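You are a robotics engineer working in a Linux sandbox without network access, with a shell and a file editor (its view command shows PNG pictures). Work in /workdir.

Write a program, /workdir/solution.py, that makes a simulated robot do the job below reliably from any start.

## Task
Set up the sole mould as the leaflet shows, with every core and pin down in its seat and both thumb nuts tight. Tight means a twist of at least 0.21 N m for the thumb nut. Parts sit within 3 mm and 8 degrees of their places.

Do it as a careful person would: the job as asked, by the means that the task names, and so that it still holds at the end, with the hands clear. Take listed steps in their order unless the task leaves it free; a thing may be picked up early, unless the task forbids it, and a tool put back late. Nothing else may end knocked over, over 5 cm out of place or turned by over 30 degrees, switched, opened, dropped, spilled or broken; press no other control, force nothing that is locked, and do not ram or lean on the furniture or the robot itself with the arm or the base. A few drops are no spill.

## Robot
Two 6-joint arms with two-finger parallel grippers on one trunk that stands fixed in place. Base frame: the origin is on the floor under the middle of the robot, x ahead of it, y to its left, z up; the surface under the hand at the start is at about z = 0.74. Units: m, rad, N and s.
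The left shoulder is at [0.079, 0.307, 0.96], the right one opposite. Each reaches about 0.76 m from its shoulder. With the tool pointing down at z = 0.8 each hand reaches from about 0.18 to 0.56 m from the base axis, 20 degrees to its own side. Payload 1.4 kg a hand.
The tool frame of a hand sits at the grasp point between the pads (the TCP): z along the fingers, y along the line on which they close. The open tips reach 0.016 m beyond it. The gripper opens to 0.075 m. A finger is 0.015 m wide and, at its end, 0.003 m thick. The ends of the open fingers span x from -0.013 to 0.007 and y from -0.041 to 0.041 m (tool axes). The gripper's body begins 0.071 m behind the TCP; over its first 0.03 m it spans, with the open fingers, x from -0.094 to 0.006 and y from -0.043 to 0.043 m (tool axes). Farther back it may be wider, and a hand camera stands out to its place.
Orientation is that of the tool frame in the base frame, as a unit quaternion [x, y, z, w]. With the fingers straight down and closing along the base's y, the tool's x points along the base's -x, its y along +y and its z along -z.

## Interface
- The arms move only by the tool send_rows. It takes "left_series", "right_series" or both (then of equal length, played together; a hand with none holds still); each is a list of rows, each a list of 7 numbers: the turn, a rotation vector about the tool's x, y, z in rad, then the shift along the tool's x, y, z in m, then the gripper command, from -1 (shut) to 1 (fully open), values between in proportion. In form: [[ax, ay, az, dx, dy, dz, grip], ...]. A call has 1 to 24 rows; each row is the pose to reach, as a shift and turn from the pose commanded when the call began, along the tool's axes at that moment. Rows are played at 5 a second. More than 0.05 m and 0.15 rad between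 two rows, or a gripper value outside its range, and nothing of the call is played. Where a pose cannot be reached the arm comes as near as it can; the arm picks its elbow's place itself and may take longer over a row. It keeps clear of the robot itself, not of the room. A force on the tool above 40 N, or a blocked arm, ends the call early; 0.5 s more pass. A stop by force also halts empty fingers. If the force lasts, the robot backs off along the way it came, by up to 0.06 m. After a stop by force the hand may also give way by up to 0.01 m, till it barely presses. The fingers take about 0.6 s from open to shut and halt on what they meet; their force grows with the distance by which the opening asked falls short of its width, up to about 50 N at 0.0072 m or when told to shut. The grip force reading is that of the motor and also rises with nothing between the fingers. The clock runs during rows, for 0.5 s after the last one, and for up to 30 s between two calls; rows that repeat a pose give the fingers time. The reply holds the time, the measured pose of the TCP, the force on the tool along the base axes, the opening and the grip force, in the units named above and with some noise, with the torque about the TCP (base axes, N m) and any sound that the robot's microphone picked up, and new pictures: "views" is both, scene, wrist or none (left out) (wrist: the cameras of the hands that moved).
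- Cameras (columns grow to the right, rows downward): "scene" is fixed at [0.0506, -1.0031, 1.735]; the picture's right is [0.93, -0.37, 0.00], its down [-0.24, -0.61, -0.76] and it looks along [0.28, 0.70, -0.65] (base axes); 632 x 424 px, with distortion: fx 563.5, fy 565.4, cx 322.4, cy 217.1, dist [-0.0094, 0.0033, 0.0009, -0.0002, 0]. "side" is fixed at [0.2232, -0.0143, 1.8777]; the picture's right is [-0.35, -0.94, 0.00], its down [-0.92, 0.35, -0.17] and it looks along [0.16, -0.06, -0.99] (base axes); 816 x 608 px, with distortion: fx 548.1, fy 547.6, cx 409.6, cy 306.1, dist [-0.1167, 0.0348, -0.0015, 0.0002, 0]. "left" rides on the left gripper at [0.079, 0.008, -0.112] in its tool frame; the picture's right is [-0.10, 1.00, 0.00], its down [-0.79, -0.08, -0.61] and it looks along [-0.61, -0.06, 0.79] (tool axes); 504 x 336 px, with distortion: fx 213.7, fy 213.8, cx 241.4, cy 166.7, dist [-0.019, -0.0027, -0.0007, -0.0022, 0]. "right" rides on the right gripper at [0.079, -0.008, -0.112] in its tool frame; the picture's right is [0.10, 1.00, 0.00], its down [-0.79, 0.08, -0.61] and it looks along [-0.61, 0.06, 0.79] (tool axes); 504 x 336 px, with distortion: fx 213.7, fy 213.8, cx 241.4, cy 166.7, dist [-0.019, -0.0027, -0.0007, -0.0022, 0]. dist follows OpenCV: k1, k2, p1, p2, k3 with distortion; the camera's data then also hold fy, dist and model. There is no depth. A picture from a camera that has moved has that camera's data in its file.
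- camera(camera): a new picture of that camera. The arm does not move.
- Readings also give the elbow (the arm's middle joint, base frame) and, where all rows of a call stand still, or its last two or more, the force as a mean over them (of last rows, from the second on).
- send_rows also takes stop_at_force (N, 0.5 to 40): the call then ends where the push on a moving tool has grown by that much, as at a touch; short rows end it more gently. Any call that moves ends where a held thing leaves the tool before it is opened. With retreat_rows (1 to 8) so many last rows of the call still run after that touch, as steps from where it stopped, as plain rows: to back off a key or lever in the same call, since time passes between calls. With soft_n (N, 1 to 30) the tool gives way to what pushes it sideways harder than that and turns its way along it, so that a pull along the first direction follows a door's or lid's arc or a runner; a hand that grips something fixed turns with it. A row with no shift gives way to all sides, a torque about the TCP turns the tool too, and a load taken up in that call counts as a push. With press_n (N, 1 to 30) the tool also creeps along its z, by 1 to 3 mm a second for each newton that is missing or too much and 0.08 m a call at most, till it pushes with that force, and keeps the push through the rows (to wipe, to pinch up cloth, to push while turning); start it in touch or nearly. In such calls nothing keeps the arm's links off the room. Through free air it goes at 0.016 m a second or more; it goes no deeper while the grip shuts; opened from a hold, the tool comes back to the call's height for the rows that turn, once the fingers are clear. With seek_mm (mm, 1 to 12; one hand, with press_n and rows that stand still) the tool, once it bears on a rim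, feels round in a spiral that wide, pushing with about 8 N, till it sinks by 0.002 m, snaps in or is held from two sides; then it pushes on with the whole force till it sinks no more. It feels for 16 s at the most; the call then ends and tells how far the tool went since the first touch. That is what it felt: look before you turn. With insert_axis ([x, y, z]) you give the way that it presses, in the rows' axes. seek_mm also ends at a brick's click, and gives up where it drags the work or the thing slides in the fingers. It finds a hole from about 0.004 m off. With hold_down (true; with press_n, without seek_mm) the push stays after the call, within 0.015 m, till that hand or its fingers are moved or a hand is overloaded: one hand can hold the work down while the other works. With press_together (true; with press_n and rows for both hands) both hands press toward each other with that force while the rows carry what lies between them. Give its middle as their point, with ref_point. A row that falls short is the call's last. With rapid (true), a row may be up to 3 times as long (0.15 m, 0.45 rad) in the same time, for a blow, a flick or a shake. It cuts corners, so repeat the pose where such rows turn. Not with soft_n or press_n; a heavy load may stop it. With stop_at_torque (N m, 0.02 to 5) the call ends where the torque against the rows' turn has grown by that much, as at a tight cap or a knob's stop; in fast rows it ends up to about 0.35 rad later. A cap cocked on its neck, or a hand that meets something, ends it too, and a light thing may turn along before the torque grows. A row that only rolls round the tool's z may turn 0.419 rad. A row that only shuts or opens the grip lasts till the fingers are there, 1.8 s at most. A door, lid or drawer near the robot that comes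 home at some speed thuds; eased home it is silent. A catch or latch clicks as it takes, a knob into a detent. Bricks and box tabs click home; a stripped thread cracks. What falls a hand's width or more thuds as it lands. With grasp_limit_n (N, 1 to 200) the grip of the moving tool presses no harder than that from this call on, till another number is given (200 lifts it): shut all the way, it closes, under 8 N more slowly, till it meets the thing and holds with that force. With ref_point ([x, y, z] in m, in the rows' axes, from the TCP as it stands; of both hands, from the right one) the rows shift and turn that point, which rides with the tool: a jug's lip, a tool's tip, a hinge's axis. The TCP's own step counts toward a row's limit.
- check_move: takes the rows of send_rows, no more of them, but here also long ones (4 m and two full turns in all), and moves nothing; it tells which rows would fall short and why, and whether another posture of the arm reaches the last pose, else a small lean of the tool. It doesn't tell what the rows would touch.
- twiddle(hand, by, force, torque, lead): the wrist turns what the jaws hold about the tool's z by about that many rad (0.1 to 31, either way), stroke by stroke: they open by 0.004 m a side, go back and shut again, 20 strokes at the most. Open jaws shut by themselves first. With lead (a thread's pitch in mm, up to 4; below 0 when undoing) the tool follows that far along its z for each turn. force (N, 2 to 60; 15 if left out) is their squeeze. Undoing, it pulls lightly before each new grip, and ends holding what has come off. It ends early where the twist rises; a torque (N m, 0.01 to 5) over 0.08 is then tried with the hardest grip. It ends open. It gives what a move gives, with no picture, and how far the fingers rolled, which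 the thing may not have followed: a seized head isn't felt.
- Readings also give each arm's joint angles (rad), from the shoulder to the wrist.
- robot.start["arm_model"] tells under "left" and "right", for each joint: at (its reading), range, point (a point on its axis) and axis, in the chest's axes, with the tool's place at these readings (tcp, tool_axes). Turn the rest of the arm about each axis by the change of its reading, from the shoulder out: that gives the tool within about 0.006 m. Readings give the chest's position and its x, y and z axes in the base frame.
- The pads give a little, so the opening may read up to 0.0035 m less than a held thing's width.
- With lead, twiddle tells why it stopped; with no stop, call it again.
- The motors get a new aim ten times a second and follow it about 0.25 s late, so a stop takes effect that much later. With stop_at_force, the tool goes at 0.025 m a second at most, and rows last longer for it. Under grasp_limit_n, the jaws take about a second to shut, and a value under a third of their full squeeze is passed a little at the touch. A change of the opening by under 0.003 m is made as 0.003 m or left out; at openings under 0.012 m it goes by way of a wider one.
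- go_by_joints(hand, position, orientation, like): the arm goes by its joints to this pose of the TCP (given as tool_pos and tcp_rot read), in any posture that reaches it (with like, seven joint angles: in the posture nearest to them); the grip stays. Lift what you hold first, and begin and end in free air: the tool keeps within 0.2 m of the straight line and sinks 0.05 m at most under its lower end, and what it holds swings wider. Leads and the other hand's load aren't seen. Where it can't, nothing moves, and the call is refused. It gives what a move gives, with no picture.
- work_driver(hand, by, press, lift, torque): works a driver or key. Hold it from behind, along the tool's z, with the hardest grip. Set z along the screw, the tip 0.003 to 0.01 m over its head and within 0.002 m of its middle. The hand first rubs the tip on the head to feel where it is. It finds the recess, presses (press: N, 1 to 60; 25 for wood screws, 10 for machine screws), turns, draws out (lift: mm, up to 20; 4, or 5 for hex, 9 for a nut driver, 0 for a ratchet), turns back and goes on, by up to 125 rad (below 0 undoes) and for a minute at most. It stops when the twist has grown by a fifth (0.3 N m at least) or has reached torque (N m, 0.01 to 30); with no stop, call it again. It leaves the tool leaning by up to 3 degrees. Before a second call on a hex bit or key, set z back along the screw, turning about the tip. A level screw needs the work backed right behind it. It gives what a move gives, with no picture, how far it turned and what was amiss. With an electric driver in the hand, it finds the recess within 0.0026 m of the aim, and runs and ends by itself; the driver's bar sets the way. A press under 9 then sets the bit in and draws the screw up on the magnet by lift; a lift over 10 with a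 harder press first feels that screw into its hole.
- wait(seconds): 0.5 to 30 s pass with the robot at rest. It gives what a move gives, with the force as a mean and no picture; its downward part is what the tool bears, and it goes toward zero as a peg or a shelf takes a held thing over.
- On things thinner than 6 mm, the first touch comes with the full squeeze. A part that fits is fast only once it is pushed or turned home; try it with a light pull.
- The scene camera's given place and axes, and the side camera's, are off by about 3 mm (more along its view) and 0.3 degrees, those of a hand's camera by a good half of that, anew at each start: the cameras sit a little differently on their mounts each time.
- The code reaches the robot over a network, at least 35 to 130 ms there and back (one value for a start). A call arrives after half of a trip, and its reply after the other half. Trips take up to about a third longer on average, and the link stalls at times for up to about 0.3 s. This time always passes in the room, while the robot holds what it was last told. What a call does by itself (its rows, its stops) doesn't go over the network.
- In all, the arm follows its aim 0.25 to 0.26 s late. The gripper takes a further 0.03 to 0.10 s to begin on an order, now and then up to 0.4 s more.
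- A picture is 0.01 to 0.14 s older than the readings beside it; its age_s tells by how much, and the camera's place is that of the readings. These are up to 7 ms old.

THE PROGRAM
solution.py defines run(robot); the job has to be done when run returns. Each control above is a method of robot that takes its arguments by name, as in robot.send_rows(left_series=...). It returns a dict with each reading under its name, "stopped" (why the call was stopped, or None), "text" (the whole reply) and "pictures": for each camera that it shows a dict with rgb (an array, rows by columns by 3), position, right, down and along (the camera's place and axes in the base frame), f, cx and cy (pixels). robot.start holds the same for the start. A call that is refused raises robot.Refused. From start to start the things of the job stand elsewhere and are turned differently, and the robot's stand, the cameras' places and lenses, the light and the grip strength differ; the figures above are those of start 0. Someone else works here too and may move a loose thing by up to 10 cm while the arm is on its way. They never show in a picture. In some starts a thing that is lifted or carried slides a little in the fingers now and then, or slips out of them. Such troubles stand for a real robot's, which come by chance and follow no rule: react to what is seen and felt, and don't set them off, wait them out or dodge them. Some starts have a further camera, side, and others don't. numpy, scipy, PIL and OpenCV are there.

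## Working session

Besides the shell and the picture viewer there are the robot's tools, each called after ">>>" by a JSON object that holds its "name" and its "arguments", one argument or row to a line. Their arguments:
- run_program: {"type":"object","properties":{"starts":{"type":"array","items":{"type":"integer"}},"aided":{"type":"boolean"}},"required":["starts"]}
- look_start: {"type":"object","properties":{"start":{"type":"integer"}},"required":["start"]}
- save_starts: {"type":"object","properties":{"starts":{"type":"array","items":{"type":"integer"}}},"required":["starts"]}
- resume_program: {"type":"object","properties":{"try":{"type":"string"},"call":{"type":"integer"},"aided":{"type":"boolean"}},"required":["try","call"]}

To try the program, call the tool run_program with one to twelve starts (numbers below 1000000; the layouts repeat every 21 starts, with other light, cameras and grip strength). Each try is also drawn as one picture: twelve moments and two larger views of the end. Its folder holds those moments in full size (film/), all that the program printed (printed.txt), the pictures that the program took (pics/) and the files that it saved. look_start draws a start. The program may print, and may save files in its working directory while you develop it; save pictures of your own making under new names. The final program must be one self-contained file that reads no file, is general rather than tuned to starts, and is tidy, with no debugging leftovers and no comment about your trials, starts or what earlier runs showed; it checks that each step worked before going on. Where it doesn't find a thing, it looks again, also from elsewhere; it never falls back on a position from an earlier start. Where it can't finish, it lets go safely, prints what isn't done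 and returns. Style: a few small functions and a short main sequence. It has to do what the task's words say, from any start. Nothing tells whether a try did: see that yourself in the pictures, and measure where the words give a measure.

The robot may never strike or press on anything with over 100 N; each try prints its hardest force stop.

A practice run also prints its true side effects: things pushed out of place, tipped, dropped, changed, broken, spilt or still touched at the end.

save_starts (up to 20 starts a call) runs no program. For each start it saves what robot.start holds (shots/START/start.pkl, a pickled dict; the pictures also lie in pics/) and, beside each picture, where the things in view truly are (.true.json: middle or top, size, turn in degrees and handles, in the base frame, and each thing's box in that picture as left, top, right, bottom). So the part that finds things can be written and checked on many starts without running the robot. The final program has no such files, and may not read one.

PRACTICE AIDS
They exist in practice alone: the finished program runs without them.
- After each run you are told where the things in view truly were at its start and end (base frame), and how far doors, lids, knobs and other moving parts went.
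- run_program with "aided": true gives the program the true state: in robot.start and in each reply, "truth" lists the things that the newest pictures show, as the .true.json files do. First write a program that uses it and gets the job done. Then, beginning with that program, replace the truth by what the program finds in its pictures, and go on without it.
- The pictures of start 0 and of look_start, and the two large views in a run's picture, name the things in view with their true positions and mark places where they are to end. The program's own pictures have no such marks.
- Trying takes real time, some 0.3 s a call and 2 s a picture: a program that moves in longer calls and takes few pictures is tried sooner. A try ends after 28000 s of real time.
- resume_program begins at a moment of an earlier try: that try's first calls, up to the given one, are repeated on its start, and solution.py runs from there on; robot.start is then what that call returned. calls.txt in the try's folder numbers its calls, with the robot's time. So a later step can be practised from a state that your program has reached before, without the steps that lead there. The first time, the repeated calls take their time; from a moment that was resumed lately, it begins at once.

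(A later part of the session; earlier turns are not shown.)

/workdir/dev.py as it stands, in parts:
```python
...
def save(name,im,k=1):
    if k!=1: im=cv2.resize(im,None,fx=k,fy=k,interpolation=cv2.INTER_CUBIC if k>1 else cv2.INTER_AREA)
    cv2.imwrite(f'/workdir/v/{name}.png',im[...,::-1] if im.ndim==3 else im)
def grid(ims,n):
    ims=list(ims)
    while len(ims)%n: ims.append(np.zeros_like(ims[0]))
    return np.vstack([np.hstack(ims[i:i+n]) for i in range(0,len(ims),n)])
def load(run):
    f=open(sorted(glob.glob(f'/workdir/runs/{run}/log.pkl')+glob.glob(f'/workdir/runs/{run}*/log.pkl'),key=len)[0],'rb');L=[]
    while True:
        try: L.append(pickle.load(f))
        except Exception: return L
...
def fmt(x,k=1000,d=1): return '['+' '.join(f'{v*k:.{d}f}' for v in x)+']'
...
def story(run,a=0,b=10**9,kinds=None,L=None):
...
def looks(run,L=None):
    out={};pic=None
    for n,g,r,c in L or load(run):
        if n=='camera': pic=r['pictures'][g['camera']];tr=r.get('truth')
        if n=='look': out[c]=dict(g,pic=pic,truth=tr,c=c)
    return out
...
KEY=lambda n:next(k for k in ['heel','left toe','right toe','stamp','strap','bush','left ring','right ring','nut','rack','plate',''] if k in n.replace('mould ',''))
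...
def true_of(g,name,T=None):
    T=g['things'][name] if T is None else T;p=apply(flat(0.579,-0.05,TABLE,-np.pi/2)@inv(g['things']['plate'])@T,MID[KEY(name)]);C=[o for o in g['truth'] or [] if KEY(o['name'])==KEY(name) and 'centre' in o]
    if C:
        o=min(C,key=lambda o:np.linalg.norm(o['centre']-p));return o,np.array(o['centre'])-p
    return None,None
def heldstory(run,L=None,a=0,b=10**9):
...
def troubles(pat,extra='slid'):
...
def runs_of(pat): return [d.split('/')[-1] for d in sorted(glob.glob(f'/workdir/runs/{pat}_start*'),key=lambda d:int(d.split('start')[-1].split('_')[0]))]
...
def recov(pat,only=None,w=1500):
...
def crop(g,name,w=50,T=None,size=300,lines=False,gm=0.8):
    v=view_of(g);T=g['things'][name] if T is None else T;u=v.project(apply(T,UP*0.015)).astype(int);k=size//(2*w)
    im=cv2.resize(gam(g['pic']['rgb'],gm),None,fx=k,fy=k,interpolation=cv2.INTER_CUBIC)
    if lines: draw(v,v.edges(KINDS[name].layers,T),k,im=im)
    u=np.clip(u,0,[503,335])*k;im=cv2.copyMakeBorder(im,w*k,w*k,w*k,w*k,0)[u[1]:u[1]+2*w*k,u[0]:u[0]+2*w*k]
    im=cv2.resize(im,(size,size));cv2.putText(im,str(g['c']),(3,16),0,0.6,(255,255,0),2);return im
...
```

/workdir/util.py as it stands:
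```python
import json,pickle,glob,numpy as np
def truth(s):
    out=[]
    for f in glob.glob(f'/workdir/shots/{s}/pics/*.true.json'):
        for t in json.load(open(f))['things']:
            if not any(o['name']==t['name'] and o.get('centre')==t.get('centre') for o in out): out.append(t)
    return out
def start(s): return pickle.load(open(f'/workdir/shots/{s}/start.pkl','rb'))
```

>>> {"name": "run_program", "arguments": {
  "starts": [72,73,74,75,76,77,78,79,80,81,82,83],
  "aided": true
}}

```text
start 72: the program ran to its end; ended at 1499 s after 930 calls; force stops 0; side effects: none; picture: runs/022_start72/film.png
truly, at the start (base frame, m): heel core middle [0.394, 0.195, 0.75], turned -105.0 degrees; left toe core middle [0.564, 0.373, 0.749], turned -85.0 degrees; size stamp middle [0.48, -0.396, 0.761], turned -117.0 degrees; strap pin middle [0.519, -0.416, 0.761], turned -117.0 degrees; strap pin middle [0.501, -0.452, 0.761], turned -117.0 degrees; left mould ring middle [0.587, 0.167, 0.749], turned -80.0 degrees; heel core middle [0.36, 0.267, 0.75], turned -71.0 degrees; right toe core middle [0.577, 0.289, 0.749], turned -100.0 degrees; size stamp middle [0.462, -0.432, 0.761], turned -117.0 degrees; strap pin middle [0.555, -0.434, 0.761], turned -117.0 degrees; strap pin middle [0.537, -0.47, 0.761], turned -117.0 degrees; right mould ring middle [0.524, -0.296, 0.749], turned -94.0 degrees; sprue bush middle [0.584, -0.47, 0.76], turned -117.0 degrees; thumb nut middle [0.752, 0.255, 0.747], turned -67.0 degrees; thumb nut middle [0.703, 0.334, 0.747], turned -122.0 degrees; pin rack middle [0.526, -0.442, 0.75], turned -117.0 degrees
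truly, at the end (base frame, m): heel core middle [0.525, -0.119, 0.776], turned -90.0 degrees; left toe core middle [0.632, 0.019, 0.775], turned -90.0 degrees; size stamp middle [0.561, 0.019, 0.773], turned -79.0 degrees; strap pin middle [0.587, -0.001, 0.773], turned -89.0 degrees; strap pin middle [0.587, 0.039, 0.773], turned -90.0 degrees; left mould ring middle [0.578, 0.019, 0.781], turned -90.0 degrees; heel core middle [0.525, 0.019, 0.776], turned -90.0 degrees; right toe core middle [0.633, -0.119, 0.775], turned -90.0 degrees; size stamp middle [0.561, -0.119, 0.773], turned -87.0 degrees; strap pin middle [0.587, -0.139, 0.773], turned -89.0 degrees; strap pin middle [0.587, -0.099, 0.773], turned -91.0 degrees; right mould ring middle [0.576, -0.119, 0.781], turned -90.0 degrees; sprue bush middle [0.555, -0.05, 0.772], turned -130.0 degrees; thumb nut middle [0.477, -0.119, 0.799], turned -116.0 degrees; thumb nut middle [0.477, 0.019, 0.799], turned -138.0 degrees; pin rack middle [0.566, -0.454, 0.75], turned -124.0 degrees

start 73: the program ran to its end; ended at 1207 s after 732 calls; force stops 0; side effects: none; picture: runs/022_start73/film.png
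truly, at the start (base frame, m): heel core middle [0.369, 0.181, 0.75], turned -98.0 degrees; left toe core middle [0.586, 0.389, 0.749], turned -80.0 degrees; size stamp middle [0.362, -0.409, 0.761], turned -86.0 degrees; strap pin middle [0.406, -0.406, 0.761], turned -86.0 degrees; strap pin middle [0.408, -0.446, 0.761], turned -86.0 degrees; left mould ring middle [0.681, 0.158, 0.749], turned -87.0 degrees; heel core middle [0.448, 0.224, 0.75], turned -90.0 degrees; right toe core middle [0.549, 0.281, 0.749], turned -100.0 degrees; size stamp middle [0.364, -0.449, 0.761], turned -86.0 degrees; strap pin middle [0.445, -0.404, 0.761], turned -86.0 degrees; strap pin middle [0.448, -0.443, 0.761], turned -86.0 degrees; right mould ring middle [0.583, -0.303, 0.749], turned -90.0 degrees; sprue bush middle [0.489, -0.421, 0.76], turned -86.0 degrees; thumb nut middle [0.761, 0.258, 0.747], turned -84.0 degrees; thumb nut middle [0.755, 0.37, 0.747], turned -94.0 degrees; pin rack middle [0.425, -0.425, 0.75], turned -86.0 degrees
truly, at the end (base frame, m): heel core middle [0.525, 0.019, 0.776], turned -90.0 degrees; left toe core middle [0.633, 0.019, 0.775], turned -91.0 degrees; size stamp middle [0.561, 0.019, 0.773], turned -88.0 degrees; strap pin middle [0.587, 0.039, 0.773], turned 143.0 degrees; strap pin middle [0.587, -0.001, 0.773], turned -91.0 degrees; left mould ring middle [0.578, 0.019, 0.781], turned -90.0 degrees; heel core middle [0.525, -0.118, 0.776], turned -90.0 degrees; right toe core middle [0.632, -0.119, 0.775], turned -90.0 degrees; size stamp middle [0.561, -0.119, 0.773], turned -171.0 degrees; strap pin middle [0.587, -0.099, 0.773], turned -91.0 degrees; strap pin middle [0.587, -0.139, 0.773], turned -88.0 degrees; right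 mould ring middle [0.577, -0.119, 0.781], turned -90.0 degrees; sprue bush middle [0.555, -0.05, 0.772], turned -70.0 degrees; thumb nut middle [0.477, -0.119, 0.799], turned -122.0 degrees; thumb nut middle [0.477, 0.019, 0.799], turned 172.0 degrees; pin rack middle [0.425, -0.427, 0.75], turned -88.0 degrees

start 74: the program ran to its end; ended at 1197 s after 758 calls; force stops 0; side effects: none; picture: runs/022_start74/film.png
truly, at the start (base frame, m): heel core middle [0.497, 0.294, 0.75], turned -102.0 degrees; left toe core middle [0.569, 0.419, 0.749], turned -84.0 degrees; size stamp middle [0.448, -0.415, 0.761], turned -112.0 degrees; strap pin middle [0.489, -0.431, 0.761], turned -112.0 degrees; strap pin middle [0.474, -0.468, 0.761], turned -112.0 degrees; left mould ring middle [0.54, 0.169, 0.749], turned -80.0 degrees; heel core middle [0.357, 0.253, 0.75], turned -52.0 degrees; right toe core middle [0.582, 0.29, 0.749], turned -97.0 degrees; size stamp middle [0.433, -0.452, 0.761], turned -112.0 degrees; strap pin middle [0.526, -0.446, 0.761], turned -112.0 degrees; strap pin middle [0.511, -0.483, 0.761], turned -112.0 degrees; right mould ring middle [0.619, -0.299, 0.749], turned -85.0 degrees; sprue bush middle [0.558, -0.48, 0.76], turned -112.0 degrees; thumb nut middle [0.728, 0.306, 0.747], turned -113.0 degrees; thumb nut middle [0.635, 0.385, 0.747], turned -117.0 degrees; pin rack middle [0.498, -0.456, 0.75], turned -112.0 degrees
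truly, at the end (base frame, m): heel core middle [0.525, -0.119, 0.776], turned -89.0 degrees; left toe core middle [0.632, 0.019, 0.775], turned -89.0 degrees; size stamp middle [0.561, 0.019, 0.773], turned 162.0 degrees; strap pin middle [0.587, -0.001, 0.773], turned -94.0 degrees; strap pin middle [0.587, 0.039, 0.773], turned -90.0 degrees; left mould ring middle [0.577, 0.019, 0.781], turned -90.0 degrees; heel core middle [0.524, 0.019, 0.776], turned -90.0 degrees; right toe core middle [0.633, -0.119, 0.775], turned -90.0 degrees; size stamp middle [0.561, -0.119, 0.773], turned -90.0 degrees; strap pin middle [0.587, -0.139, 0.773], turned -91.0 degrees; strap pin middle [0.587, -0.099, 0.773], turned -92.0 degrees; right mould ring middle [0.576, -0.119, 0.781], turned -90.0 degrees; sprue bush middle [0.555, -0.05, 0.772], turned 25.0 degrees; thumb nut middle [0.477, 0.019, 0.799], turned -141.0 degrees; thumb nut middle [0.477, -0.119, 0.799], turned -160.0 degrees; pin rack middle [0.502, -0.456, 0.75], turned -112.0 degrees

start 75: the program ran to its end; ended at 1118 s after 746 calls; force stops 0; side effects: none; picture: runs/022_start75/film.png
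truly, at the start (base frame, m): heel core middle [0.39, 0.225, 0.75], turned -136.0 degrees; left toe core middle [0.58, 0.396, 0.749], turned -53.0 degrees; size stamp middle [0.472, -0.393, 0.761], turned -120.0 degrees; strap pin middle [0.51, -0.416, 0.761], turned -120.0 degrees; strap pin middle [0.49, -0.45, 0.761], turned -120.0 degrees; left mould ring middle [0.567, 0.16, 0.749], turned -84.0 degrees; heel core middle [0.415, 0.384, 0.75], turned -96.0 degrees; right toe core middle [0.553, 0.28, 0.749], turned -82.0 degrees; size stamp middle [0.452, -0.428, 0.761], turned -120.0 degrees; strap pin middle [0.545, -0.436, 0.761], turned -120.0 degrees; strap pin middle [0.525, -0.47, 0.761], turned -120.0 degrees; right mould ring middle [0.592, -0.242, 0.749], turned -99.0 degrees; sprue bush middle [0.571, -0.474, 0.76], turned -120.0 degrees; thumb nut middle [0.684, 0.258, 0.747], turned -91.0 degrees; thumb nut middle [0.654, 0.32, 0.747], turned -52.0 degrees; pin rack middle [0.516, -0.442, 0.75], turned -120.0 degrees
truly, at the end (base frame, m): heel core middle [0.524, 0.019, 0.776], turned -89.0 degrees; left toe core middle [0.632, 0.019, 0.775], turned -90.0 degrees; size stamp middle [0.561, 0.02, 0.773], turned 130.0 degrees; strap pin middle [0.587, -0.001, 0.773], turned -91.0 degrees; strap pin middle [0.587, 0.039, 0.773], turned -94.0 degrees; left mould ring middle [0.578, 0.019, 0.781], turned -90.0 degrees; heel core middle [0.524, -0.119, 0.776], turned -90.0 degrees; right toe core middle [0.632, -0.119, 0.775], turned -89.0 degrees; size stamp middle [0.561, -0.119, 0.773], turned -91.0 degrees; strap pin middle [0.587, -0.139, 0.773], turned -89.0 degrees; strap pin middle [0.587, -0.099, 0.773], turned -91.0 degrees; right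 mould ring middle [0.577, -0.119, 0.781], turned -90.0 degrees; sprue bush middle [0.554, -0.05, 0.772], turned -75.0 degrees; thumb nut middle [0.477, -0.119, 0.799], turned -128.0 degrees; thumb nut middle [0.477, 0.019, 0.799], turned -80.0 degrees; pin rack middle [0.516, -0.439, 0.75], turned -121.0 degrees

start 76: the program ran to its end; ended at 1152 s after 708 calls; force stops 0; side effects: none; picture: runs/022_start76/film.png
truly, at the start (base frame, m): heel core middle [0.409, 0.25, 0.75], turned -98.0 degrees; left toe core middle [0.582, 0.392, 0.749], turned -69.0 degrees; size stamp middle [0.448, -0.43, 0.761], turned -68.0 degrees; strap pin middle [0.489, -0.413, 0.761], turned -68.0 degrees; strap pin middle [0.504, -0.45, 0.761], turned -68.0 degrees; left mould ring middle [0.571, 0.166, 0.749], turned -96.0 degrees; heel core middle [0.445, 0.32, 0.75], turned -58.0 degrees; right toe core middle [0.575, 0.29, 0.749], turned -72.0 degrees; size stamp middle [0.463, -0.467, 0.761], turned -68.0 degrees; strap pin middle [0.526, -0.398, 0.761], turned -68.0 degrees; strap pin middle [0.541, -0.435, 0.761], turned -68.0 degrees; right mould ring middle [0.578, -0.279, 0.749], turned -90.0 degrees; sprue bush middle [0.573, -0.401, 0.76], turned -68.0 degrees; thumb nut middle [0.655, 0.266, 0.747], turned -119.0 degrees; thumb nut middle [0.735, 0.316, 0.747], turned -70.0 degrees; pin rack middle [0.513, -0.425, 0.75], turned -68.0 degrees
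truly, at the end (base frame, m): heel core middle [0.525, 0.019, 0.776], turned -90.0 degrees; left toe core middle [0.632, 0.019, 0.775], turned -90.0 degrees; size stamp middle [0.561, 0.019, 0.773], turned -90.0 degrees; strap pin middle [0.587, 0.039, 0.773], turned -169.0 degrees; strap pin middle [0.587, -0.001, 0.773], turned -70.0 degrees; left mould ring middle [0.578, 0.019, 0.781], turned -90.0 degrees; heel core middle [0.525, -0.119, 0.776], turned -90.0 degrees; right toe core middle [0.633, -0.119, 0.775], turned -90.0 degrees; size stamp middle [0.561, -0.119, 0.773], turned -75.0 degrees; strap pin middle [0.587, -0.099, 0.773], turned -60.0 degrees; strap pin middle [0.587, -0.139, 0.773], turned -90.0 degrees; right mould ring middle [0.577, -0.119, 0.781], turned -90.0 degrees; sprue bush middle [0.555, -0.05, 0.772], turned 102.0 degrees; thumb nut middle [0.477, 0.019, 0.799], turned -151.0 degrees; thumb nut middle [0.477, -0.119, 0.799], turned -113.0 degrees; pin rack middle [0.524, -0.428, 0.75], turned -72.0 degrees

start 77: the program ran to its end; ended at 1583 s after 861 calls; force stops 0; side effects: none; picture: runs/022_start77/film.png
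truly, at the start (base frame, m): heel core middle [0.464, 0.275, 0.75], turned -86.0 degrees; left toe core middle [0.563, 0.401, 0.749], turned -94.0 degrees; size stamp middle [0.464, -0.416, 0.761], turned -94.0 degrees; strap pin middle [0.508, -0.419, 0.761], turned -94.0 degrees; strap pin middle [0.505, -0.459, 0.761], turned -94.0 degrees; left mould ring middle [0.554, 0.181, 0.749], turned -90.0 degrees; heel core middle [0.467, 0.405, 0.75], turned -77.0 degrees; right toe core middle [0.575, 0.284, 0.749], turned -103.0 degrees; size stamp middle [0.461, -0.456, 0.761], turned -94.0 degrees; strap pin middle [0.548, -0.422, 0.761], turned -94.0 degrees; strap pin middle [0.545, -0.462, 0.761], turned -94.0 degrees; right mould ring middle [0.467, -0.269, 0.749], turned -104.0 degrees; sprue bush middle [0.588, -0.445, 0.76], turned -94.0 degrees; thumb nut middle [0.773, 0.193, 0.747], turned -63.0 degrees; thumb nut middle [0.678, 0.317, 0.747], turned -111.0 degrees; pin rack middle [0.524, -0.44, 0.75], turned -94.0 degrees
truly, at the end (base frame, m): heel core middle [0.524, -0.119, 0.776], turned -90.0 degrees; left toe core middle [0.632, 0.019, 0.775], turned -89.0 degrees; size stamp middle [0.561, 0.019, 0.773], turned -89.0 degrees; strap pin middle [0.587, -0.001, 0.773], turned -78.0 degrees; strap pin middle [0.587, 0.039, 0.773], turned -88.0 degrees; left mould ring middle [0.578, 0.019, 0.781], turned -90.0 degrees; heel core middle [0.524, 0.019, 0.776], turned -90.0 degrees; right toe core middle [0.632, -0.119, 0.775], turned -90.0 degrees; size stamp middle [0.561, -0.119, 0.773], turned -46.0 degrees; strap pin middle [0.587, -0.139, 0.773], turned -84.0 degrees; strap pin middle [0.587, -0.099, 0.773], turned -89.0 degrees; right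 mould ring middle [0.578, -0.119, 0.781], turned -90.0 degrees; sprue bush middle [0.555, -0.05, 0.772], turned 37.0 degrees; thumb nut middle [0.477, -0.119, 0.799], turned -109.0 degrees; thumb nut middle [0.477, 0.019, 0.799], turned -141.0 degrees; pin rack middle [0.444, -0.42, 0.75], turned -98.0 degrees

start 78: the program ran to its end; ended at 1377 s after 778 calls; force stops 0; side effects: none; picture: runs/022_start78/film.png
truly, at the start (base frame, m): heel core middle [0.371, 0.172, 0.75], turned -116.0 degrees; left toe core middle [0.563, 0.408, 0.749], turned -68.0 degrees; size stamp middle [0.434, -0.385, 0.761], turned -118.0 degrees; strap pin middle [0.473, -0.406, 0.761], turned -118.0 degrees; strap pin middle [0.454, -0.441, 0.761], turned -118.0 degrees; left mould ring middle [0.546, 0.166, 0.749], turned -97.0 degrees; heel core middle [0.371, 0.265, 0.75], turned -104.0 degrees; right toe core middle [0.56, 0.281, 0.749], turned -107.0 degrees; size stamp middle [0.416, -0.42, 0.761], turned -118.0 degrees; strap pin middle [0.508, -0.425, 0.761], turned -118.0 degrees; strap pin middle [0.49, -0.46, 0.761], turned -118.0 degrees; right mould ring middle [0.501, -0.266, 0.749], turned -102.0 degrees; sprue bush middle [0.536, -0.462, 0.76], turned -118.0 degrees; thumb nut middle [0.714, 0.278, 0.747], turned -123.0 degrees; thumb nut middle [0.745, 0.353, 0.747], turned -63.0 degrees; pin rack middle [0.48, -0.432, 0.75], turned -118.0 degrees
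truly, at the end (base frame, m): heel core middle [0.525, -0.119, 0.776], turned -91.0 degrees; left toe core middle [0.632, 0.019, 0.775], turned -90.0 degrees; size stamp middle [0.561, 0.019, 0.773], turned -90.0 degrees; strap pin middle [0.587, -0.001, 0.773], turned -105.0 degrees; strap pin middle [0.587, 0.039, 0.773], turned -91.0 degrees; left mould ring middle [0.578, 0.019, 0.781], turned -90.0 degrees; heel core middle [0.524, 0.019, 0.776], turned -90.0 degrees; right toe core middle [0.632, -0.119, 0.775], turned -88.0 degrees; size stamp middle [0.561, -0.119, 0.773], turned -104.0 degrees; strap pin middle [0.587, -0.139, 0.773], turned -91.0 degrees; strap pin middle [0.587, -0.099, 0.773], turned -88.0 degrees; right mould ring middle [0.577, -0.119, 0.781], turned -90.0 degrees; sprue bush middle [0.555, -0.05, 0.772], turned 25.0 degrees; thumb nut middle [0.477, 0.019, 0.799], turned -129.0 degrees; thumb nut middle [0.477, -0.119, 0.799], turned -111.0 degrees; pin rack middle [0.484, -0.437, 0.75], turned -118.0 degrees

start 79: the program ran to its end; ended at 1218 s after 769 calls; force stops 0; side effects: none; picture: runs/022_start79/film.png
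truly, at the start (base frame, m): heel core middle [0.408, 0.303, 0.75], turned -92.0 degrees; left toe core middle [0.588, 0.384, 0.749], turned -80.0 degrees; size stamp middle [0.412, -0.417, 0.761], turned -73.0 degrees; strap pin middle [0.454, -0.404, 0.761], turned -73.0 degrees; strap pin middle [0.466, -0.443, 0.761], turned -73.0 degrees; left mould ring middle [0.572, 0.161, 0.749], turned -78.0 degrees; heel core middle [0.484, 0.306, 0.75], turned -64.0 degrees; right toe core middle [0.564, 0.287, 0.749], turned -102.0 degrees; size stamp middle [0.423, -0.455, 0.761], turned -73.0 degrees; strap pin middle [0.492, -0.393, 0.761], turned -73.0 degrees; strap pin middle [0.504, -0.431, 0.761], turned -73.0 degrees; right mould ring middle [0.547, -0.27, 0.749], turned -80.0 degrees; sprue bush middle [0.538, -0.399, 0.76], turned -73.0 degrees; thumb nut middle [0.729, 0.248, 0.747], turned -88.0 degrees; thumb nut middle [0.74, 0.32, 0.747], turned -99.0 degrees; pin rack middle [0.477, -0.418, 0.75], turned -73.0 degrees
truly, at the end (base frame, m): heel core middle [0.525, -0.119, 0.776], turned -91.0 degrees; left toe core middle [0.632, 0.019, 0.775], turned -90.0 degrees; size stamp middle [0.561, 0.019, 0.773], turned -28.0 degrees; strap pin middle [0.587, 0.039, 0.773], turned -88.0 degrees; strap pin middle [0.587, -0.001, 0.773], turned -94.0 degrees; left mould ring middle [0.578, 0.019, 0.781], turned -90.0 degrees; heel core middle [0.525, 0.019, 0.776], turned -90.0 degrees; right toe core middle [0.632, -0.119, 0.776], turned -91.0 degrees; size stamp middle [0.561, -0.119, 0.773], turned -89.0 degrees; strap pin middle [0.587, -0.099, 0.773], turned -91.0 degrees; strap pin middle [0.587, -0.139, 0.773], turned 144.0 degrees; right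 mould ring middle [0.577, -0.119, 0.781], turned -90.0 degrees; sprue bush middle [0.555, -0.05, 0.772], turned -57.0 degrees; thumb nut middle [0.477, 0.019, 0.799], turned -104.0 degrees; thumb nut middle [0.477, -0.119, 0.799], turned -150.0 degrees; pin rack middle [0.481, -0.423, 0.75], turned -73.0 degrees

start 80: the program ran to its end; ended at 1151 s after 726 calls; force stops 0; side effects: none; picture: runs/022_start80/film.png
truly, at the start (base frame, m): heel core middle [0.42, 0.189, 0.75], turned -136.0 degrees; left toe core middle [0.584, 0.392, 0.749], turned -79.0 degrees; size stamp middle [0.364, -0.416, 0.761], turned -81.0 degrees; strap pin middle [0.408, -0.409, 0.761], turned -81.0 degrees; strap pin middle [0.414, -0.449, 0.761], turned -81.0 degrees; left mould ring middle [0.616, 0.164, 0.749], turned -94.0 degrees; heel core middle [0.376, 0.276, 0.75], turned -100.0 degrees; right toe core middle [0.548, 0.292, 0.749], turned -99.0 degrees; size stamp middle [0.37, -0.456, 0.761], turned -81.0 degrees; strap pin middle [0.447, -0.403, 0.761], turned -81.0 degrees; strap pin middle [0.453, -0.442, 0.761], turned -81.0 degrees; right mould ring middle [0.587, -0.252, 0.749], turned -88.0 degrees; sprue bush middle [0.492, -0.416, 0.76], turned -81.0 degrees; thumb nut middle [0.615, 0.278, 0.747], turned -108.0 degrees; thumb nut middle [0.694, 0.265, 0.747], turned -108.0 degrees; pin rack middle [0.429, -0.426, 0.75], turned -81.0 degrees
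truly, at the end (base frame, m): heel core middle [0.525, -0.119, 0.776], turned -91.0 degrees; left toe core middle [0.633, 0.019, 0.775], turned -91.0 degrees; size stamp middle [0.561, 0.02, 0.773], turned -53.0 degrees; strap pin middle [0.587, 0.039, 0.773], turned 67.0 degrees; strap pin middle [0.587, -0.001, 0.773], turned -87.0 degrees; left mould ring middle [0.578, 0.019, 0.781], turned -90.0 degrees; heel core middle [0.524, 0.019, 0.776], turned -90.0 degrees; right toe core middle [0.633, -0.119, 0.775], turned -89.0 degrees; size stamp middle [0.561, -0.119, 0.773], turned -91.0 degrees; strap pin middle [0.587, -0.099, 0.773], turned -88.0 degrees; strap pin middle [0.587, -0.139, 0.773], turned -88.0 degrees; right mould ring middle [0.578, -0.119, 0.781], turned -90.0 degrees; sprue bush middle [0.555, -0.05, 0.772], turned -91.0 degrees; thumb nut middle [0.477, 0.019, 0.799], turned -128.0 degrees; thumb nut middle [0.477, -0.119, 0.799], turned -143.0 degrees; pin rack middle [0.431, -0.429, 0.75], turned -82.0 degrees

start 81: the program ran to its end; ended at 1028 s after 608 calls; force stops 0; side effects: none; picture: runs/022_start81/film.png
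truly, at the start (base frame, m): heel core middle [0.359, 0.178, 0.75], turned -124.0 degrees; left toe core middle [0.557, 0.376, 0.749], turned -81.0 degrees; size stamp middle [0.42, -0.386, 0.761], turned -105.0 degrees; strap pin middle [0.463, -0.397, 0.761], turned -105.0 degrees; strap pin middle [0.453, -0.436, 0.761], turned -105.0 degrees; left mould ring middle [0.594, 0.176, 0.749], turned -89.0 degrees; heel core middle [0.395, 0.271, 0.75], turned -70.0 degrees; right toe core middle [0.555, 0.284, 0.749], turned -103.0 degrees; size stamp middle [0.41, -0.425, 0.761], turned -105.0 degrees; strap pin middle [0.501, -0.407, 0.761], turned -105.0 degrees; strap pin middle [0.491, -0.446, 0.761], turned -105.0 degrees; right mould ring middle [0.598, -0.268, 0.749], turned -94.0 degrees; sprue bush middle [0.537, -0.437, 0.76], turned -105.0 degrees; thumb nut middle [0.7, 0.278, 0.747], turned -60.0 degrees; thumb nut middle [0.641, 0.306, 0.747], turned -73.0 degrees; pin rack middle [0.475, -0.421, 0.75], turned -105.0 degrees
truly, at the end (base frame, m): heel core middle [0.524, -0.119, 0.776], turned -91.0 degrees; left toe core middle [0.632, 0.019, 0.775], turned -90.0 degrees; size stamp middle [0.561, 0.019, 0.773], turned 139.0 degrees; strap pin middle [0.587, -0.001, 0.773], turned -91.0 degrees; strap pin middle [0.587, 0.039, 0.773], turned -90.0 degrees; left mould ring middle [0.578, 0.019, 0.781], turned -90.0 degrees; heel core middle [0.525, 0.019, 0.776], turned -90.0 degrees; right toe core middle [0.632, -0.119, 0.775], turned -90.0 degrees; size stamp middle [0.561, -0.119, 0.773], turned -89.0 degrees; strap pin middle [0.587, -0.139, 0.773], turned -68.0 degrees; strap pin middle [0.587, -0.099, 0.773], turned -91.0 degrees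; right mould ring middle [0.578, -0.119, 0.781], turned -90.0 degrees; sprue bush middle [0.555, -0.05, 0.772], turned -90.0 degrees; thumb nut middle [0.477, -0.119, 0.799], turned -112.0 degrees; thumb nut middle [0.477, 0.019, 0.799], turned -172.0 degrees; pin rack middle [0.478, -0.417, 0.75], turned -104.0 degrees

start 82: the program ran to its end; ended at 2477 s after 1077 calls; force stops 0; side effects: none; picture: runs/022_start82/film.png
truly, at the start (base frame, m): heel core middle [0.404, 0.191, 0.75], turned -84.0 degrees; left toe core middle [0.571, 0.389, 0.749], turned -78.0 degrees; size stamp middle [0.428, -0.455, 0.761], turned -73.0 degrees; strap pin middle [0.47, -0.442, 0.761], turned -73.0 degrees; strap pin middle [0.482, -0.48, 0.761], turned -73.0 degrees; left mould ring middle [0.592, 0.154, 0.749], turned -84.0 degrees; heel core middle [0.468, 0.265, 0.75], turned -60.0 degrees; right toe core middle [0.577, 0.283, 0.749], turned -105.0 degrees; size stamp middle [0.44, -0.493, 0.761], turned -73.0 degrees; strap pin middle [0.508, -0.43, 0.761], turned -73.0 degrees; strap pin middle [0.52, -0.468, 0.761], turned -73.0 degrees; right mould ring middle [0.544, -0.316, 0.749], turned -89.0 degrees; sprue bush middle [0.554, -0.437, 0.76], turned -73.0 degrees; thumb nut middle [0.694, 0.262, 0.747], turned -87.0 degrees; thumb nut middle [0.756, 0.26, 0.747], turned -63.0 degrees; pin rack middle [0.493, -0.456, 0.75], turned -73.0 degrees
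truly, at the end (base frame, m): heel core middle [0.525, -0.119, 0.776], turned -91.0 degrees; left toe core middle [0.632, 0.019, 0.775], turned -90.0 degrees; size stamp middle [0.561, 0.019, 0.773], turned -89.0 degrees; strap pin middle [0.587, 0.039, 0.773], turned -91.0 degrees; strap pin middle [0.587, -0.001, 0.773], turned -127.0 degrees; left mould ring middle [0.578, 0.019, 0.781], turned -90.0 degrees; heel core middle [0.525, 0.019, 0.776], turned -90.0 degrees; right toe core middle [0.632, -0.119, 0.775], turned -90.0 degrees; size stamp middle [0.561, -0.119, 0.773], turned 50.0 degrees; strap pin middle [0.587, -0.099, 0.773], turned -89.0 degrees; strap pin middle [0.587, -0.139, 0.773], turned -89.0 degrees; right mould ring middle [0.577, -0.119, 0.781], turned -90.0 degrees; sprue bush middle [0.555, -0.05, 0.772], turned 23.0 degrees; thumb nut middle [0.477, -0.119, 0.799], turned -92.0 degrees; thumb nut middle [0.736, 0.276, 0.747], turned -100.0 degrees; pin rack middle [0.493, -0.448, 0.75], turned -77.0 degrees
left thumb nut FAILED it is not where it was

start 83: the program ran to its end; ended at 1166 s after 678 calls; force stops 0; side effects: none; picture: runs/022_start83/film.png
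truly, at the start (base frame, m): heel core middle [0.427, 0.275, 0.75], turned -72.0 degrees; left toe core middle [0.579, 0.414, 0.749], turned -97.0 degrees; size stamp middle [0.477, -0.43, 0.761], turned -101.0 degrees; strap pin middle [0.52, -0.438, 0.761], turned -101.0 degrees; strap pin middle [0.513, -0.477, 0.761], turned -101.0 degrees; left mould ring middle [0.55, 0.176, 0.749], turned -87.0 degrees; heel core middle [0.434, 0.384, 0.75], turned -58.0 degrees; right toe core middle [0.559, 0.329, 0.749], turned -96.0 degrees; size stamp middle [0.47, -0.469, 0.761], turned -101.0 degrees; strap pin middle [0.56, -0.446, 0.761], turned -101.0 degrees; strap pin middle [0.552, -0.485, 0.761], turned -101.0 degrees; right mould ring middle [0.502, -0.27, 0.749], turned -63.0 degrees; sprue bush middle [0.597, -0.474, 0.76], turned -101.0 degrees; thumb nut middle [0.721, 0.243, 0.747], turned -92.0 degrees; thumb nut middle [0.638, 0.331, 0.747], turned -55.0 degrees; pin rack middle [0.534, -0.461, 0.75], turned -101.0 degrees
truly, at the end (base frame, m): heel core middle [0.524, 0.019, 0.776], turned -89.0 degrees; left toe core middle [0.632, 0.019, 0.775], turned -89.0 degrees; size stamp middle [0.561, 0.019, 0.773], turned -87.0 degrees; strap pin middle [0.587, -0.001, 0.773], turned -93.0 degrees; strap pin middle [0.587, 0.039, 0.773], turned -90.0 degrees; left mould ring middle [0.578, 0.018, 0.781], turned -90.0 degrees; heel core middle [0.525, -0.119, 0.776], turned -90.0 degrees; right toe core middle [0.632, -0.119, 0.775], turned -90.0 degrees; size stamp middle [0.561, -0.119, 0.773], turned -91.0 degrees; strap pin middle [0.587, -0.139, 0.773], turned -91.0 degrees; strap pin middle [0.587, -0.099, 0.773], turned -92.0 degrees; right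 mould ring middle [0.577, -0.119, 0.781], turned -90.0 degrees; sprue bush middle [0.555, -0.05, 0.772], turned 146.0 degrees; thumb nut middle [0.477, -0.119, 0.799], turned -138.0 degrees; thumb nut middle [0.477, 0.019, 0.799], turned -87.0 degrees; pin rack middle [0.532, -0.459, 0.75], turned -100.0 degrees
```

```bash
cd /workdir; python3 - <<'E'
exec(open('/workdir/dev.py').read())
troubles('022')
recov('022_start82','nut',3000)
recov('022_start72','stamp strap bush',3000)
for run in ('022_start72','022_start77'):
    L=load(run);LK=looks('',L);prev=None;print(run)
    for c,g in LK.items():
        if 'pin rack' not in g['things'] or 'plate' not in g['things']: continue
        o,d=true_of(g,'pin rack')
        if o is None: continue
        cur=np.r_[np.array(o['centre'][:2])*1000,o['yaw'],d[:2]*1000]
        if prev is None or np.abs(cur-prev).max()>4: print(' ',c,g['held'] and KEY(g['held']),fmt(cur,1,0),'pin rack' in g['seen'],end=';');prev=cur
    print()
E
for f in exp/e2c.txt exp/new2.txt exp/new.txt; do echo $f $(wc -l < $f) $(grep -c " ok " $f) $(grep -c BAD $f); done; grep BAD exp/e2c.txt exp/new2.txt
```

```text
022_start72 | 41 <thud> | 41 heel: dropped | 102 heel: it slipped out of the finger | 153 left toe: dropped | 233 SLID right toe 0.00>0.82 [-0 -0 -3 -16 19 5] | 233 right toe: it has shifted in the finger | 281 stamp: dropped | 384 stamp: it doesn't go into its seat | 428 stamp: the hand can't be lined up 446 | 532 strap: dropped | 655 bush: dropped | 691 bush: it is not where it was | 737 SLID bush 0.00>0.78 [0 -0 -2 -2 4 -0] | 834 right ring: dropped
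022_start73 | 69 heel: dropped | 145 left toe: dropped | 313 stamp: dropped | 354 strap: dropped | 372 strap: it is not where it was | 522 bush: dropped | 645 nut: dropped
022_start74 | 44 heel: dropped | 186 left toe: dropped | 295 stamp: dropped | 402 strap: dropped | 494 bush: dropped | 507 bush: it is not where it was | 700 nut: dropped
022_start75 | 41 heel: dropped | 137 left toe: dropped | 248 left toe: it doesn't go into its seat | 350 stamp: dropped | 441 strap: dropped | 570 bush: dropped | 700 <thud> | 700 nut: dropped
022_start76 | 72 heel: dropped | 91 SLID heel 0.00>0.84 [0 -0 -4 4 -2 -4] | 124 SLID heel 0.00>0.89 [0 -0 -4 -3 6 1] | 197 right toe: dropped | 289 stamp: dropped | 370 strap: dropped | 380 strap: it is not where it was | 530 bush: dropped | 585 left ring: dropped
022_start77 | 36 heel: it is not where it was | 130 left toe: dropped | 154 left toe: it slipped out of the finger | 270 stamp: dropped | 344 stamp: it doesn't sit in its seat | 447 strap: dropped | 583 bush: dropped | 759 right ring: dropped
022_start78 | 45 heel: dropped | 121 left toe: dropped | 140 left toe: it slipped out of the finger | 222 right toe: it slipped out of the finger | 268 stamp: dropped | 298 stamp: it is not where it was | 390 strap: dropped | 494 bush: dropped | 513 bush: it is not where it was | 558 SLID bush 0.00>0.72 [-0 -0 -3 6 -2 -0] | 717 nut: dropped
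022_start79 | 32 heel: it is not where it was | 93 heel: the hand can't be lined up | 169 right toe: dropped | 188 right toe: it slipped out of the finger 212 | 278 stamp: dropped | 478 strap: dropped | 574 bush: dropped | 644 right ring: dropped
022_start80 | 40 heel: dropped | 128 <thud> | 128 left toe: dropped | 176 SLID right toe 0.00>0.77 [-0 -0 -3 9 2 5] | 228 stamp: dropped | 259 stamp: it is not where it was | 392 strap: dropped | 541 bush: it slipped out of the finger | 630 <thud> | 630 right ring: dropped
022_start81 | 40 heel: dropped | 127 left toe: dropped | 236 stamp: dropped | 411 strap: dropped | 452 bush: dropped | 549 nut: dropped
022_start82 | 73 heel: dropped | 126 <thud> | 126 left toe: dropped | 155 left toe: it slipped out of the finger | 287 stamp: dropped | 429 strap: dropped | 447 strap: it is not where it was | 575 bush: dropped | 674 nut: it slipped out of the finger | 684 nut: no grip reaches it 688 702 716 730 744 796 861 | 919 nut: it is not where it was
022_start83 | 44 heel: dropped | 143 left toe: dropped | 264 stamp: dropped | 339 SLID strap 0.00>0.88 [-0 0 -2 0 -1 -0] | 361 strap: dropped | 447 bush: dropped | 465 bush: it is not where it was | 594 <thud> | 594 right ring: dropped
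start72   stamp dropped|287 FOUND  t90/90 [-0 -0 1]|287 plan r-45|297 too|313 low|384 it doesn't go in|397 FOUND  t90/90 [0 0 1]|411 FOUND  t90/90 [1 -1 -0]|411 plan r53|428 can't be lined u|429 plan r53|446 can't be lined u|447 plan r-45|455 too|465 low|470 plan r34F|482 too|492 low|497 plan r19F|505 too|515 low|520 plan r40F|528 too|532 
start72   strap dropped|544 FOUND pin rack t0/0 [-0 1 0]|544 plan r40F|552 too|562 low|567 plan r34F|575 too|591 low|596 plan r28F|604 too|614 low|619 plan r25F|627 too|637 low|642 plan r31F|650 too|655 
start72   bush dropped|661 FOUND  t180/180 [-0 0 0]|661 plan r-137|669 too|685 FOUND  t90/90 [-0 -1 0]|685 plan l91|691 not where it was|698 FOUND  t90/90 [-0 -1 0]|698 plan l91|706 too|721 FOUND  t90/90 [-2 1 0]|721 plan r-44|732 too|744 low|749 plan r31F|757 too|775 low|780 plan l28F|793 too|811 low|816 plan r19F|829 too|834 
022_start72
  270 None [526 -442 -117 0 0] True;  315 stamp [534 -445 -118 1 1] True;  339 stamp [542 -445 -120 1 1] True;  352 stamp [550 -447 -121 1 0] True;  417 None [555 -448 -122 1 0] True;  435 None [560 -449 -122 1 -0] True;  437 None [566 -449 -122 1 -0] True;  757 None [567 -454 -124 1 -1] True;
022_start77
  237 None [524 -440 -94 -0 1] True;  304 None [522 -445 -93 1 1] True;  626 None [444 -419 -98 -76 26] False;  628 None [444 -419 -98 -0 1] False;
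exp/e2c.txt 107 23 12
exp/new2.txt 132 116 5
exp/new.txt 173 144 5
exp/e2c.txt:9 021_start50 425 bush BAD d21 t90/90 0.10 ev22 false 0.10 14s
exp/e2c.txt:21 021_start50 672 bush BAD d239 t90/90 -0.03 ev20 false -0.03 49s
exp/e2c.txt:24 021_start50 695 bush BAD d461 t90/90 0.00 ev38 false 0.01 107s
exp/e2c.txt:25 021_start50 701 bush BAD d477 t90/90 -0.01 ev39 false -0.01 112s
exp/e2c.txt:26 021_start50 708 bush BAD d658 t90/90 0.04 ev32 false 0.04 65s
exp/e2c.txt:30 021_start50 733 bush BAD d381 t0/90 0.09 ev33 false 0.09 64s
exp/e2c.txt:31 021_start50 744 bush BAD d460 t90/90 -0.00 ev32 false 0.00 62s
exp/e2c.txt:72 021_start57 279 strap BAD d14 t180/0 0.19 ev49 false -0.24 16s
exp/e2c.txt:73 021_start57 285 strap BAD d14 t180/0 0.22 ev44 false -0.21 14s
exp/e2c.txt:77 021_start57 755 nut BAD d552 t90/0 -0.03 ev20 false -0.03 21s
exp/e2c.txt:79 021_start57 768 nut BAD d199 t90/0 0.03 ev20 false 0.03 18s
exp/e2c.txt:84 021_start61 454 bush BAD d281 t90/90 -0.01 ev23 false 0.05 15s
exp/new2.txt:83 018_start8 351 strap BAD d576 t90/137 0.01 ev20 false 0.02 17s
exp/new2.txt:114 018_start19 209 heel BAD d8 t96/90 0.08 ev43 FREE false -0.58 10s
exp/new2.txt:117 018_start19 235 heel BAD d8 t97/90 0.07 ev39 FREE false -0.58 10s
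exp/new2.txt:130 018_start29 463 bush BAD d5 t90/109 0.12 ev57 false 0.09 13s
exp/new2.txt:131 018_start29 476 bush BAD d6 t90/109 0.11 ev61 false -0.01 17s
```

```bash
cd /workdir; pkill -f exam.py; python3 - <<'E'
exec(open('/workdir/dev.py').read())
L=load('022_start82');LK=looks('',L)
story('',640,720,'plan drag shove found trouble took',L)
story('',655,690,'state',L)
cs=[c for c in LK if 650<=c<=702];print(cs)
for c in cs:
    print(c,[(o['centre'],o['tilt']) for o in LK[c]['truth'] if 'nut' in o['name'] and 'centre' in o])
E
```

```text
643 took thing=right ring local=[-6.1 38.2 21.9] yaw -94 tilt 160.9
658 plan left thumb nut left lean 45 head 330 cost 3.0 True
669 took thing=left thumb nut local=[11.0 0.0 16.1] yaw 141 tilt 135.0
672 STOPPED stopped in row 8 (left hand): the held thing left the tool; the commanded pose is now the measured one
674 trouble thing=left thumb nut text=it slipped out of the fingers
684 found thing=left thumb nut T=[785.8 243.5 740.0] yaw 0 tilt 0.0 spot=None most=110
684 trouble thing=left thumb nut text=no grip reaches it
688 found thing=left thumb nut T=[785.9 243.6 740.0] yaw -2 tilt 0.0 spot=None most=58.1
688 trouble thing=left thumb nut text=no grip reaches it
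702 found thing=left thumb nut T=[786.4 243.1 740.0] yaw 2 tilt 0.0 spot=None most=53.9
702 trouble thing=left thumb nut text=no grip reaches it
716 found thing=left thumb nut T=[786.1 243.3 740.0] yaw 35 tilt 0.0 spot=None most=37
716 trouble thing=left thumb nut text=no grip reaches it
656 state r [569.9 -153.6 790.3] q [296 1028 -537 762 -123 328] lag [-1 2 -0 2 2 0] 24.2
657 state r [571.1 -153.1 840.1] q [296 979 -649 919 -123 327] lag [0 -35 -15 21 -1 -1] 24.2
659 state r [307.1 -415.7 930.4] q [-401 151 290 1128 -4 -397] lag [-7 -19 14 23 22 -16] 24.2
660 state l [696.4 267.6 838.9] q [-37 1149 -796 497 -106 81] lag [-6 27 -1 -28 -20 -12] 47.2
662 state l [694.0 268.5 781.9] q [-33 1215 -698 342 -105 82] lag [1 28 21 -21 -12 5] 47.2
664 state l [693.3 267.2 757.1] q [-35 1259 -686 288 -106 82] lag [-2 35 22 -31 -14 1] 47.2
666 state l [697.2 268.4 758.6] q [-33 1262 -693 274 -110 83] lag [-2 -5 10 5 1 -2] 47.2
668 state l [697.2 266.8 759.1] q [-33 1260 -689 271 -110 82] lag [-1 -0 1 1 0 1] 26.9
670 state l [697.9 266.9 786.0] q [-33 1207 -693 319 -111 83] lag [0 -36 -20 26 -1 -0] 26.9
672 STOPPED stopped in row 8 (left hand): the held thing left the tool; the commanded pose is now the measured one
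672 state l [699.3 265.8 852.5] q [-34 1116 -771 472 -110 82] lag [1 -26 -42 49 -1 1] 0.0
673 state l [699.4 265.9 853.3] q [-34 1115 -769 472 -110 82] lag [0 8 5 8 1 0] 0.0
674 state r [306.0 -416.2 930.4] q [-401 150 293 1126 -5 -400] lag [0 5 1 3 1 2] 24.2
675 state l [671.3 290.7 848.2] q [49 1038 -632 513 -360 442] lag [8 -43 30 19 -28 18] 74.9
677 state l [668.0 270.0 846.9] q [-62 1091 -768 637 28 -45] lag [-9 31 -9 19 25 -20] 74.9
679 state l [594.4 248.7 842.5] q [55 1111 -821 1224 -234 -1782] lag [8 38 -25 29 -23 -16] 74.9
681 state l [693.0 276.3 842.5] q [-14 1137 -791 521 -167 182] lag [-8 35 9 -21 20 18] 74.9
683 state l [691.5 248.4 848.9] q [-97 1098 -732 472 52 -66] lag [-7 -39 21 -21 29 -19] 74.9
685 state l [694.2 277.1 845.8] q [-11 1120 -761 494 -158 183] lag [4 54 -61 50 -24 16] 74.9
687 state l [690.6 246.6 847.9] q [-100 1094 -719 463 56 -63] lag [-5 -34 5 -11 26 -22] 74.9
689 state l [696.7 276.9 847.0] q [-10 1141 -808 522 -159 180] lag [4 34 -16 23 -23 19] 74.9
[650, 652, 655, 658, 661, 663, 665, 667, 669, 671, 676, 678, 680, 682, 684, 686, 688, 690, 692, 694, 696, 698, 700, 702]
650 [([0.694, 0.262, 0.747], 0), ([0.756, 0.26, 0.747], 0)]
652 [([0.694, 0.262, 0.747], 0), ([0.756, 0.26, 0.747], 0)]
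655 [([0.694, 0.262, 0.747], 0), ([0.756, 0.26, 0.747], 0)]
658 [([0.694, 0.262, 0.747], 0), ([0.756, 0.26, 0.747], 0)]
661 [([0.694, 0.262, 0.747], 0), ([0.756, 0.26, 0.747], 0)]
663 [([0.694, 0.262, 0.747], 0), ([0.756, 0.26, 0.747], 0)]
665 [([0.694, 0.262, 0.747], 0), ([0.756, 0.26, 0.747], 0)]
667 [([0.694, 0.262, 0.747], 0), ([0.756, 0.26, 0.747], 0)]
669 [([0.693, 0.263, 0.748], 1), ([0.756, 0.26, 0.747], 0)]
671 [([0.694, 0.263, 0.774], 0), ([0.756, 0.26, 0.747], 0)]
676 [([0.779, 0.241, 0.747], 0), ([0.755, 0.26, 0.747], 0)]
678 [([0.779, 0.241, 0.747], 0), ([0.755, 0.26, 0.747], 0)]
680 [([0.779, 0.241, 0.747], 0), ([0.755, 0.26, 0.747], 0)]
682 [([0.779, 0.241, 0.747], 0), ([0.755, 0.26, 0.747], 0)]
684 [([0.779, 0.241, 0.747], 0), ([0.755, 0.26, 0.747], 0)]
686 [([0.779, 0.241, 0.747], 0), ([0.755, 0.26, 0.747], 0)]
688 [([0.779, 0.241, 0.747], 0), ([0.755, 0.26, 0.747], 0)]
690 [([0.779, 0.241, 0.747], 0), ([0.755, 0.26, 0.747], 0)]
692 [([0.779, 0.241, 0.747], 0), ([0.755, 0.26, 0.747], 0)]
694 [([0.779, 0.241, 0.747], 0), ([0.755, 0.26, 0.747], 0)]
696 [([0.779, 0.241, 0.747], 0), ([0.755, 0.26, 0.747], 0)]
698 [([0.779, 0.241, 0.747], 0), ([0.755, 0.26, 0.747], 0)]
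700 [([0.779, 0.241, 0.747], 0), ([0.755, 0.26, 0.747], 0)]
702 [([0.779, 0.241, 0.747], 0), ([0.755, 0.26, 0.747], 0)]
```

```bash
cd /workdir; python3 - <<'E'
exec(open('/workdir/dev.py').read())
for pat in ('016','017','018','019','021','022'):
  for run in runs_of(pat):
    L=load(run);st=L[0][2].get('truth');took=set()
    LK=None
    for n,g,r,c in L:
        if n=='took': took.add(g['thing'])
        if n=='trouble' and 'not where' in g['text'] and g['thing'] not in took:
            LK=LK or looks('',L);name=g['thing'] if KEY(g['thing']) not in('stamp','strap','bush') else 'pin rack'
            k=max(k for k in LK if k<c-1 and name in LK[k]['things']);a=LK[k];o,d=true_of(dict(a,truth=LK[max(j for j in LK if j<=c)]['truth']),name)
            if o is not None and np.linalg.norm(d)>0.01: print(run,c,name,fmt(np.array(o['centre'][:2])-d[:2],1000,0),'->',fmt(o['centre'][:2],1000,0),o['yaw'])
    del L,LK
E
```

```text
017_start18 54 left heel core [394 272] -> [413 206] -83.0
018_start2 88 right heel core [440 356] -> [525 320] -69.0
018_start8 31 left heel core [356 204] -> [398 150] -90.0Traceback (most recent call last):
  File "<stdin>", line 10, in <module>
ValueError: max() iterable argument is empty
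```

```bash
cd /workdir; python3 - <<'E'
exec(open('/workdir/dev.py').read())
for pat in ('016','017','018','019','021','022'):
  for run in runs_of(pat):
    L=load(run);last={};took=set()
    for n,g,r,c in L:
        if n in('took','drag'): took.add(KEY(g.get('thing','nut')))
        if r and r.get('truth'):
            now={}
            for o in r['truth']:
                if 'centre' in o: now.setdefault(KEY(o['name']),[]).append((np.array(o['centre']),o['yaw']))
            for k,v in now.items():
                if k in('stamp','strap','bush') or len(v)<(2 if k in('heel','nut') else 1): continue
                if k in last and k not in took:
                    for p,y in v:
                        d=min(np.linalg.norm(p-q) for q,_ in last[k])
                        if d>0.03: print(run,c,k,[fmt(q[:2],1000,0)+str(yy) for q,yy in last[k]],'->',fmt(p[:2],1000,0),y)
                last[k]=v
    del L
E
```

```text
018_start8 30 heel ['[357 202]-88.0', '[477 404]-85.0'] -> [398 150] -90.0
019_start48 61  ['[850 2]-91.0'] -> [895 -470] -94.0
019_start48 95  ['[895 -470]-94.0'] -> [850 2] -91.0
021_start57 273 rack ['[467 -463]-102.0'] -> [429 -465] -103.0
022_start77 35 heel ['[464 275]-86.0', '[467 405]-77.0'] -> [428 332] -81.0
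022_start77 617  ['[860 -65]-86.0'] -> [895 -470] -94.0
022_start77 623 rack ['[520 -445]-94.0'] -> [444 -419] -98.0
022_start77 688  ['[895 -470]-94.0'] -> [860 -65] -86.0
022_start79 31 heel ['[408 303]-92.0', '[484 306]-64.0'] -> [399 251] -116.0
```

```bash
cd /workdir; python3 - <<'E'
exec(open('/workdir/dev.py').read())
L=load('022_start72');LK=looks('',L)
heldstory('',L,297,384)
story('',297,345,'lowered pushed inhand',L)
cs=[c for c in LK if 297<=c<=345 and LK[c]['held']]
n=LK[cs[0]]['held']
save('a',grid([crop(LK[c],n,50,None,300,True) for c in cs[:20]],5))
E
```

```text
left size stamp: 299 [1.9 1.3 -0.3] t90/90 | 302 [1.0 0.7 -1.9] t2/1 | 310 [1.3 0.6 -2.4] t0/1 | 319 [0.6 0.6 -0.5] t1/0 | 332 [0.6 0.4 -3.9] t1/0 | 343 [0.2 0.5 1.5] t1/0 | 348 [0.4 -0.0 2.2] t1/2 | 354 [0.6 -0.1 0.8] t4/4 | 356 [1.4 1.3 -4.8] t1/0 | 
299 inhand thing=left size stamp share=0.861 by=[0.1 0.0 0.1 -1.8 2.3 -0.9]
302 inhand thing=left size stamp share=0.922 by=[-0.0 0.0 -0.1 0.5 -2.6 0.0]
304 inhand thing=left size stamp share=0.771 by=[-0.0 0.0 0.0 -1.0 -1.3 0.0]
306 inhand thing=left size stamp share=0.91 by=[-0.0 0.0 0.0 -0.8 -0.3 -0.0]
308 inhand thing=left size stamp share=0.872 by=[-0.2 0.0 0.0 -0.9 -0.9 -0.0]
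310 inhand thing=left size stamp share=0.817 by=[-0.1 0.1 0.0 -0.4 -1.5 -0.0]
312 inhand thing=left size stamp share=0.772 by=[-0.2 0.0 -0.1 -0.5 -1.2 -0.0]
313 lowered thing=left size stamp error=[-0.8 -1.4 -13.6 -23.4 -6.8 7.0]
315 inhand thing=left size stamp share=0.679 by=[-0.1 0.1 -0.0 -0.8 -2.4 -0.1]
315 pushed thing=left size stamp error=[-0.7 -0.7 -13.2 -37.9 19.0 -12.5] gap=0.0135
317 inhand thing=left size stamp share=0.805 by=[-0.1 0.1 -0.1 0.5 -2.6 -0.1]
319 inhand thing=left size stamp share=0.75 by=[-0.2 0.0 0.0 -1.7 -1.7 0.0]
321 inhand thing=left size stamp share=0.727 by=[-0.1 0.1 -0.0 -0.3 -0.8 -0.0]
323 inhand thing=left size stamp share=0.814 by=[-0.2 0.0 -0.1 0.6 -1.2 -0.0]
325 inhand thing=left size stamp share=0.762 by=[-0.1 -0.0 -0.1 -0.2 -1.1 -0.0]
326 lowered thing=left size stamp error=[-0.6 -2.1 -12.4 -37.2 4.3 -2.2]
328 inhand thing=left size stamp share=0.722 by=[-0.1 0.1 0.0 -1.4 -2.1 -0.1]
328 pushed thing=left size stamp error=[-1.0 -0.5 -11.7 -47.5 27.0 -17.3] gap=0.0121
330 inhand thing=left size stamp share=0.848 by=[-0.0 0.0 -0.2 0.5 -2.0 -0.0]
332 inhand thing=left size stamp share=0.784 by=[-0.1 0.1 -0.0 -1.0 -1.2 -0.0]
334 inhand thing=left size stamp share=0.813 by=[-0.2 0.1 -0.0 -0.6 -3.5 -0.0]
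336 inhand thing=left size stamp share=0.711 by=[0.0 0.1 -0.1 -0.5 -1.1 0.0]
337 lowered thing=left size stamp error=[-0.9 -3.2 -13.9 4.0 -3.3 -27.8]
339 inhand thing=left size stamp share=0.678 by=[-0.3 -0.0 -0.0 -2.1 -1.4 -0.0]
339 pushed thing=left size stamp error=[-0.2 -0.3 -14.1 -19.2 18.5 -26.2] gap=0.0143
341 inhand thing=left size stamp share=0.849 by=[-0.2 -0.0 -0.1 -0.8 -0.2 -0.0]
343 inhand thing=left size stamp share=0.764 by=[-0.0 0.0 0.0 -1.0 -0.8 -0.0]
345 inhand thing=left size stamp share=0.763 by=[-0.1 -0.1 -0.1 -0.5 0.4 0.0]
```

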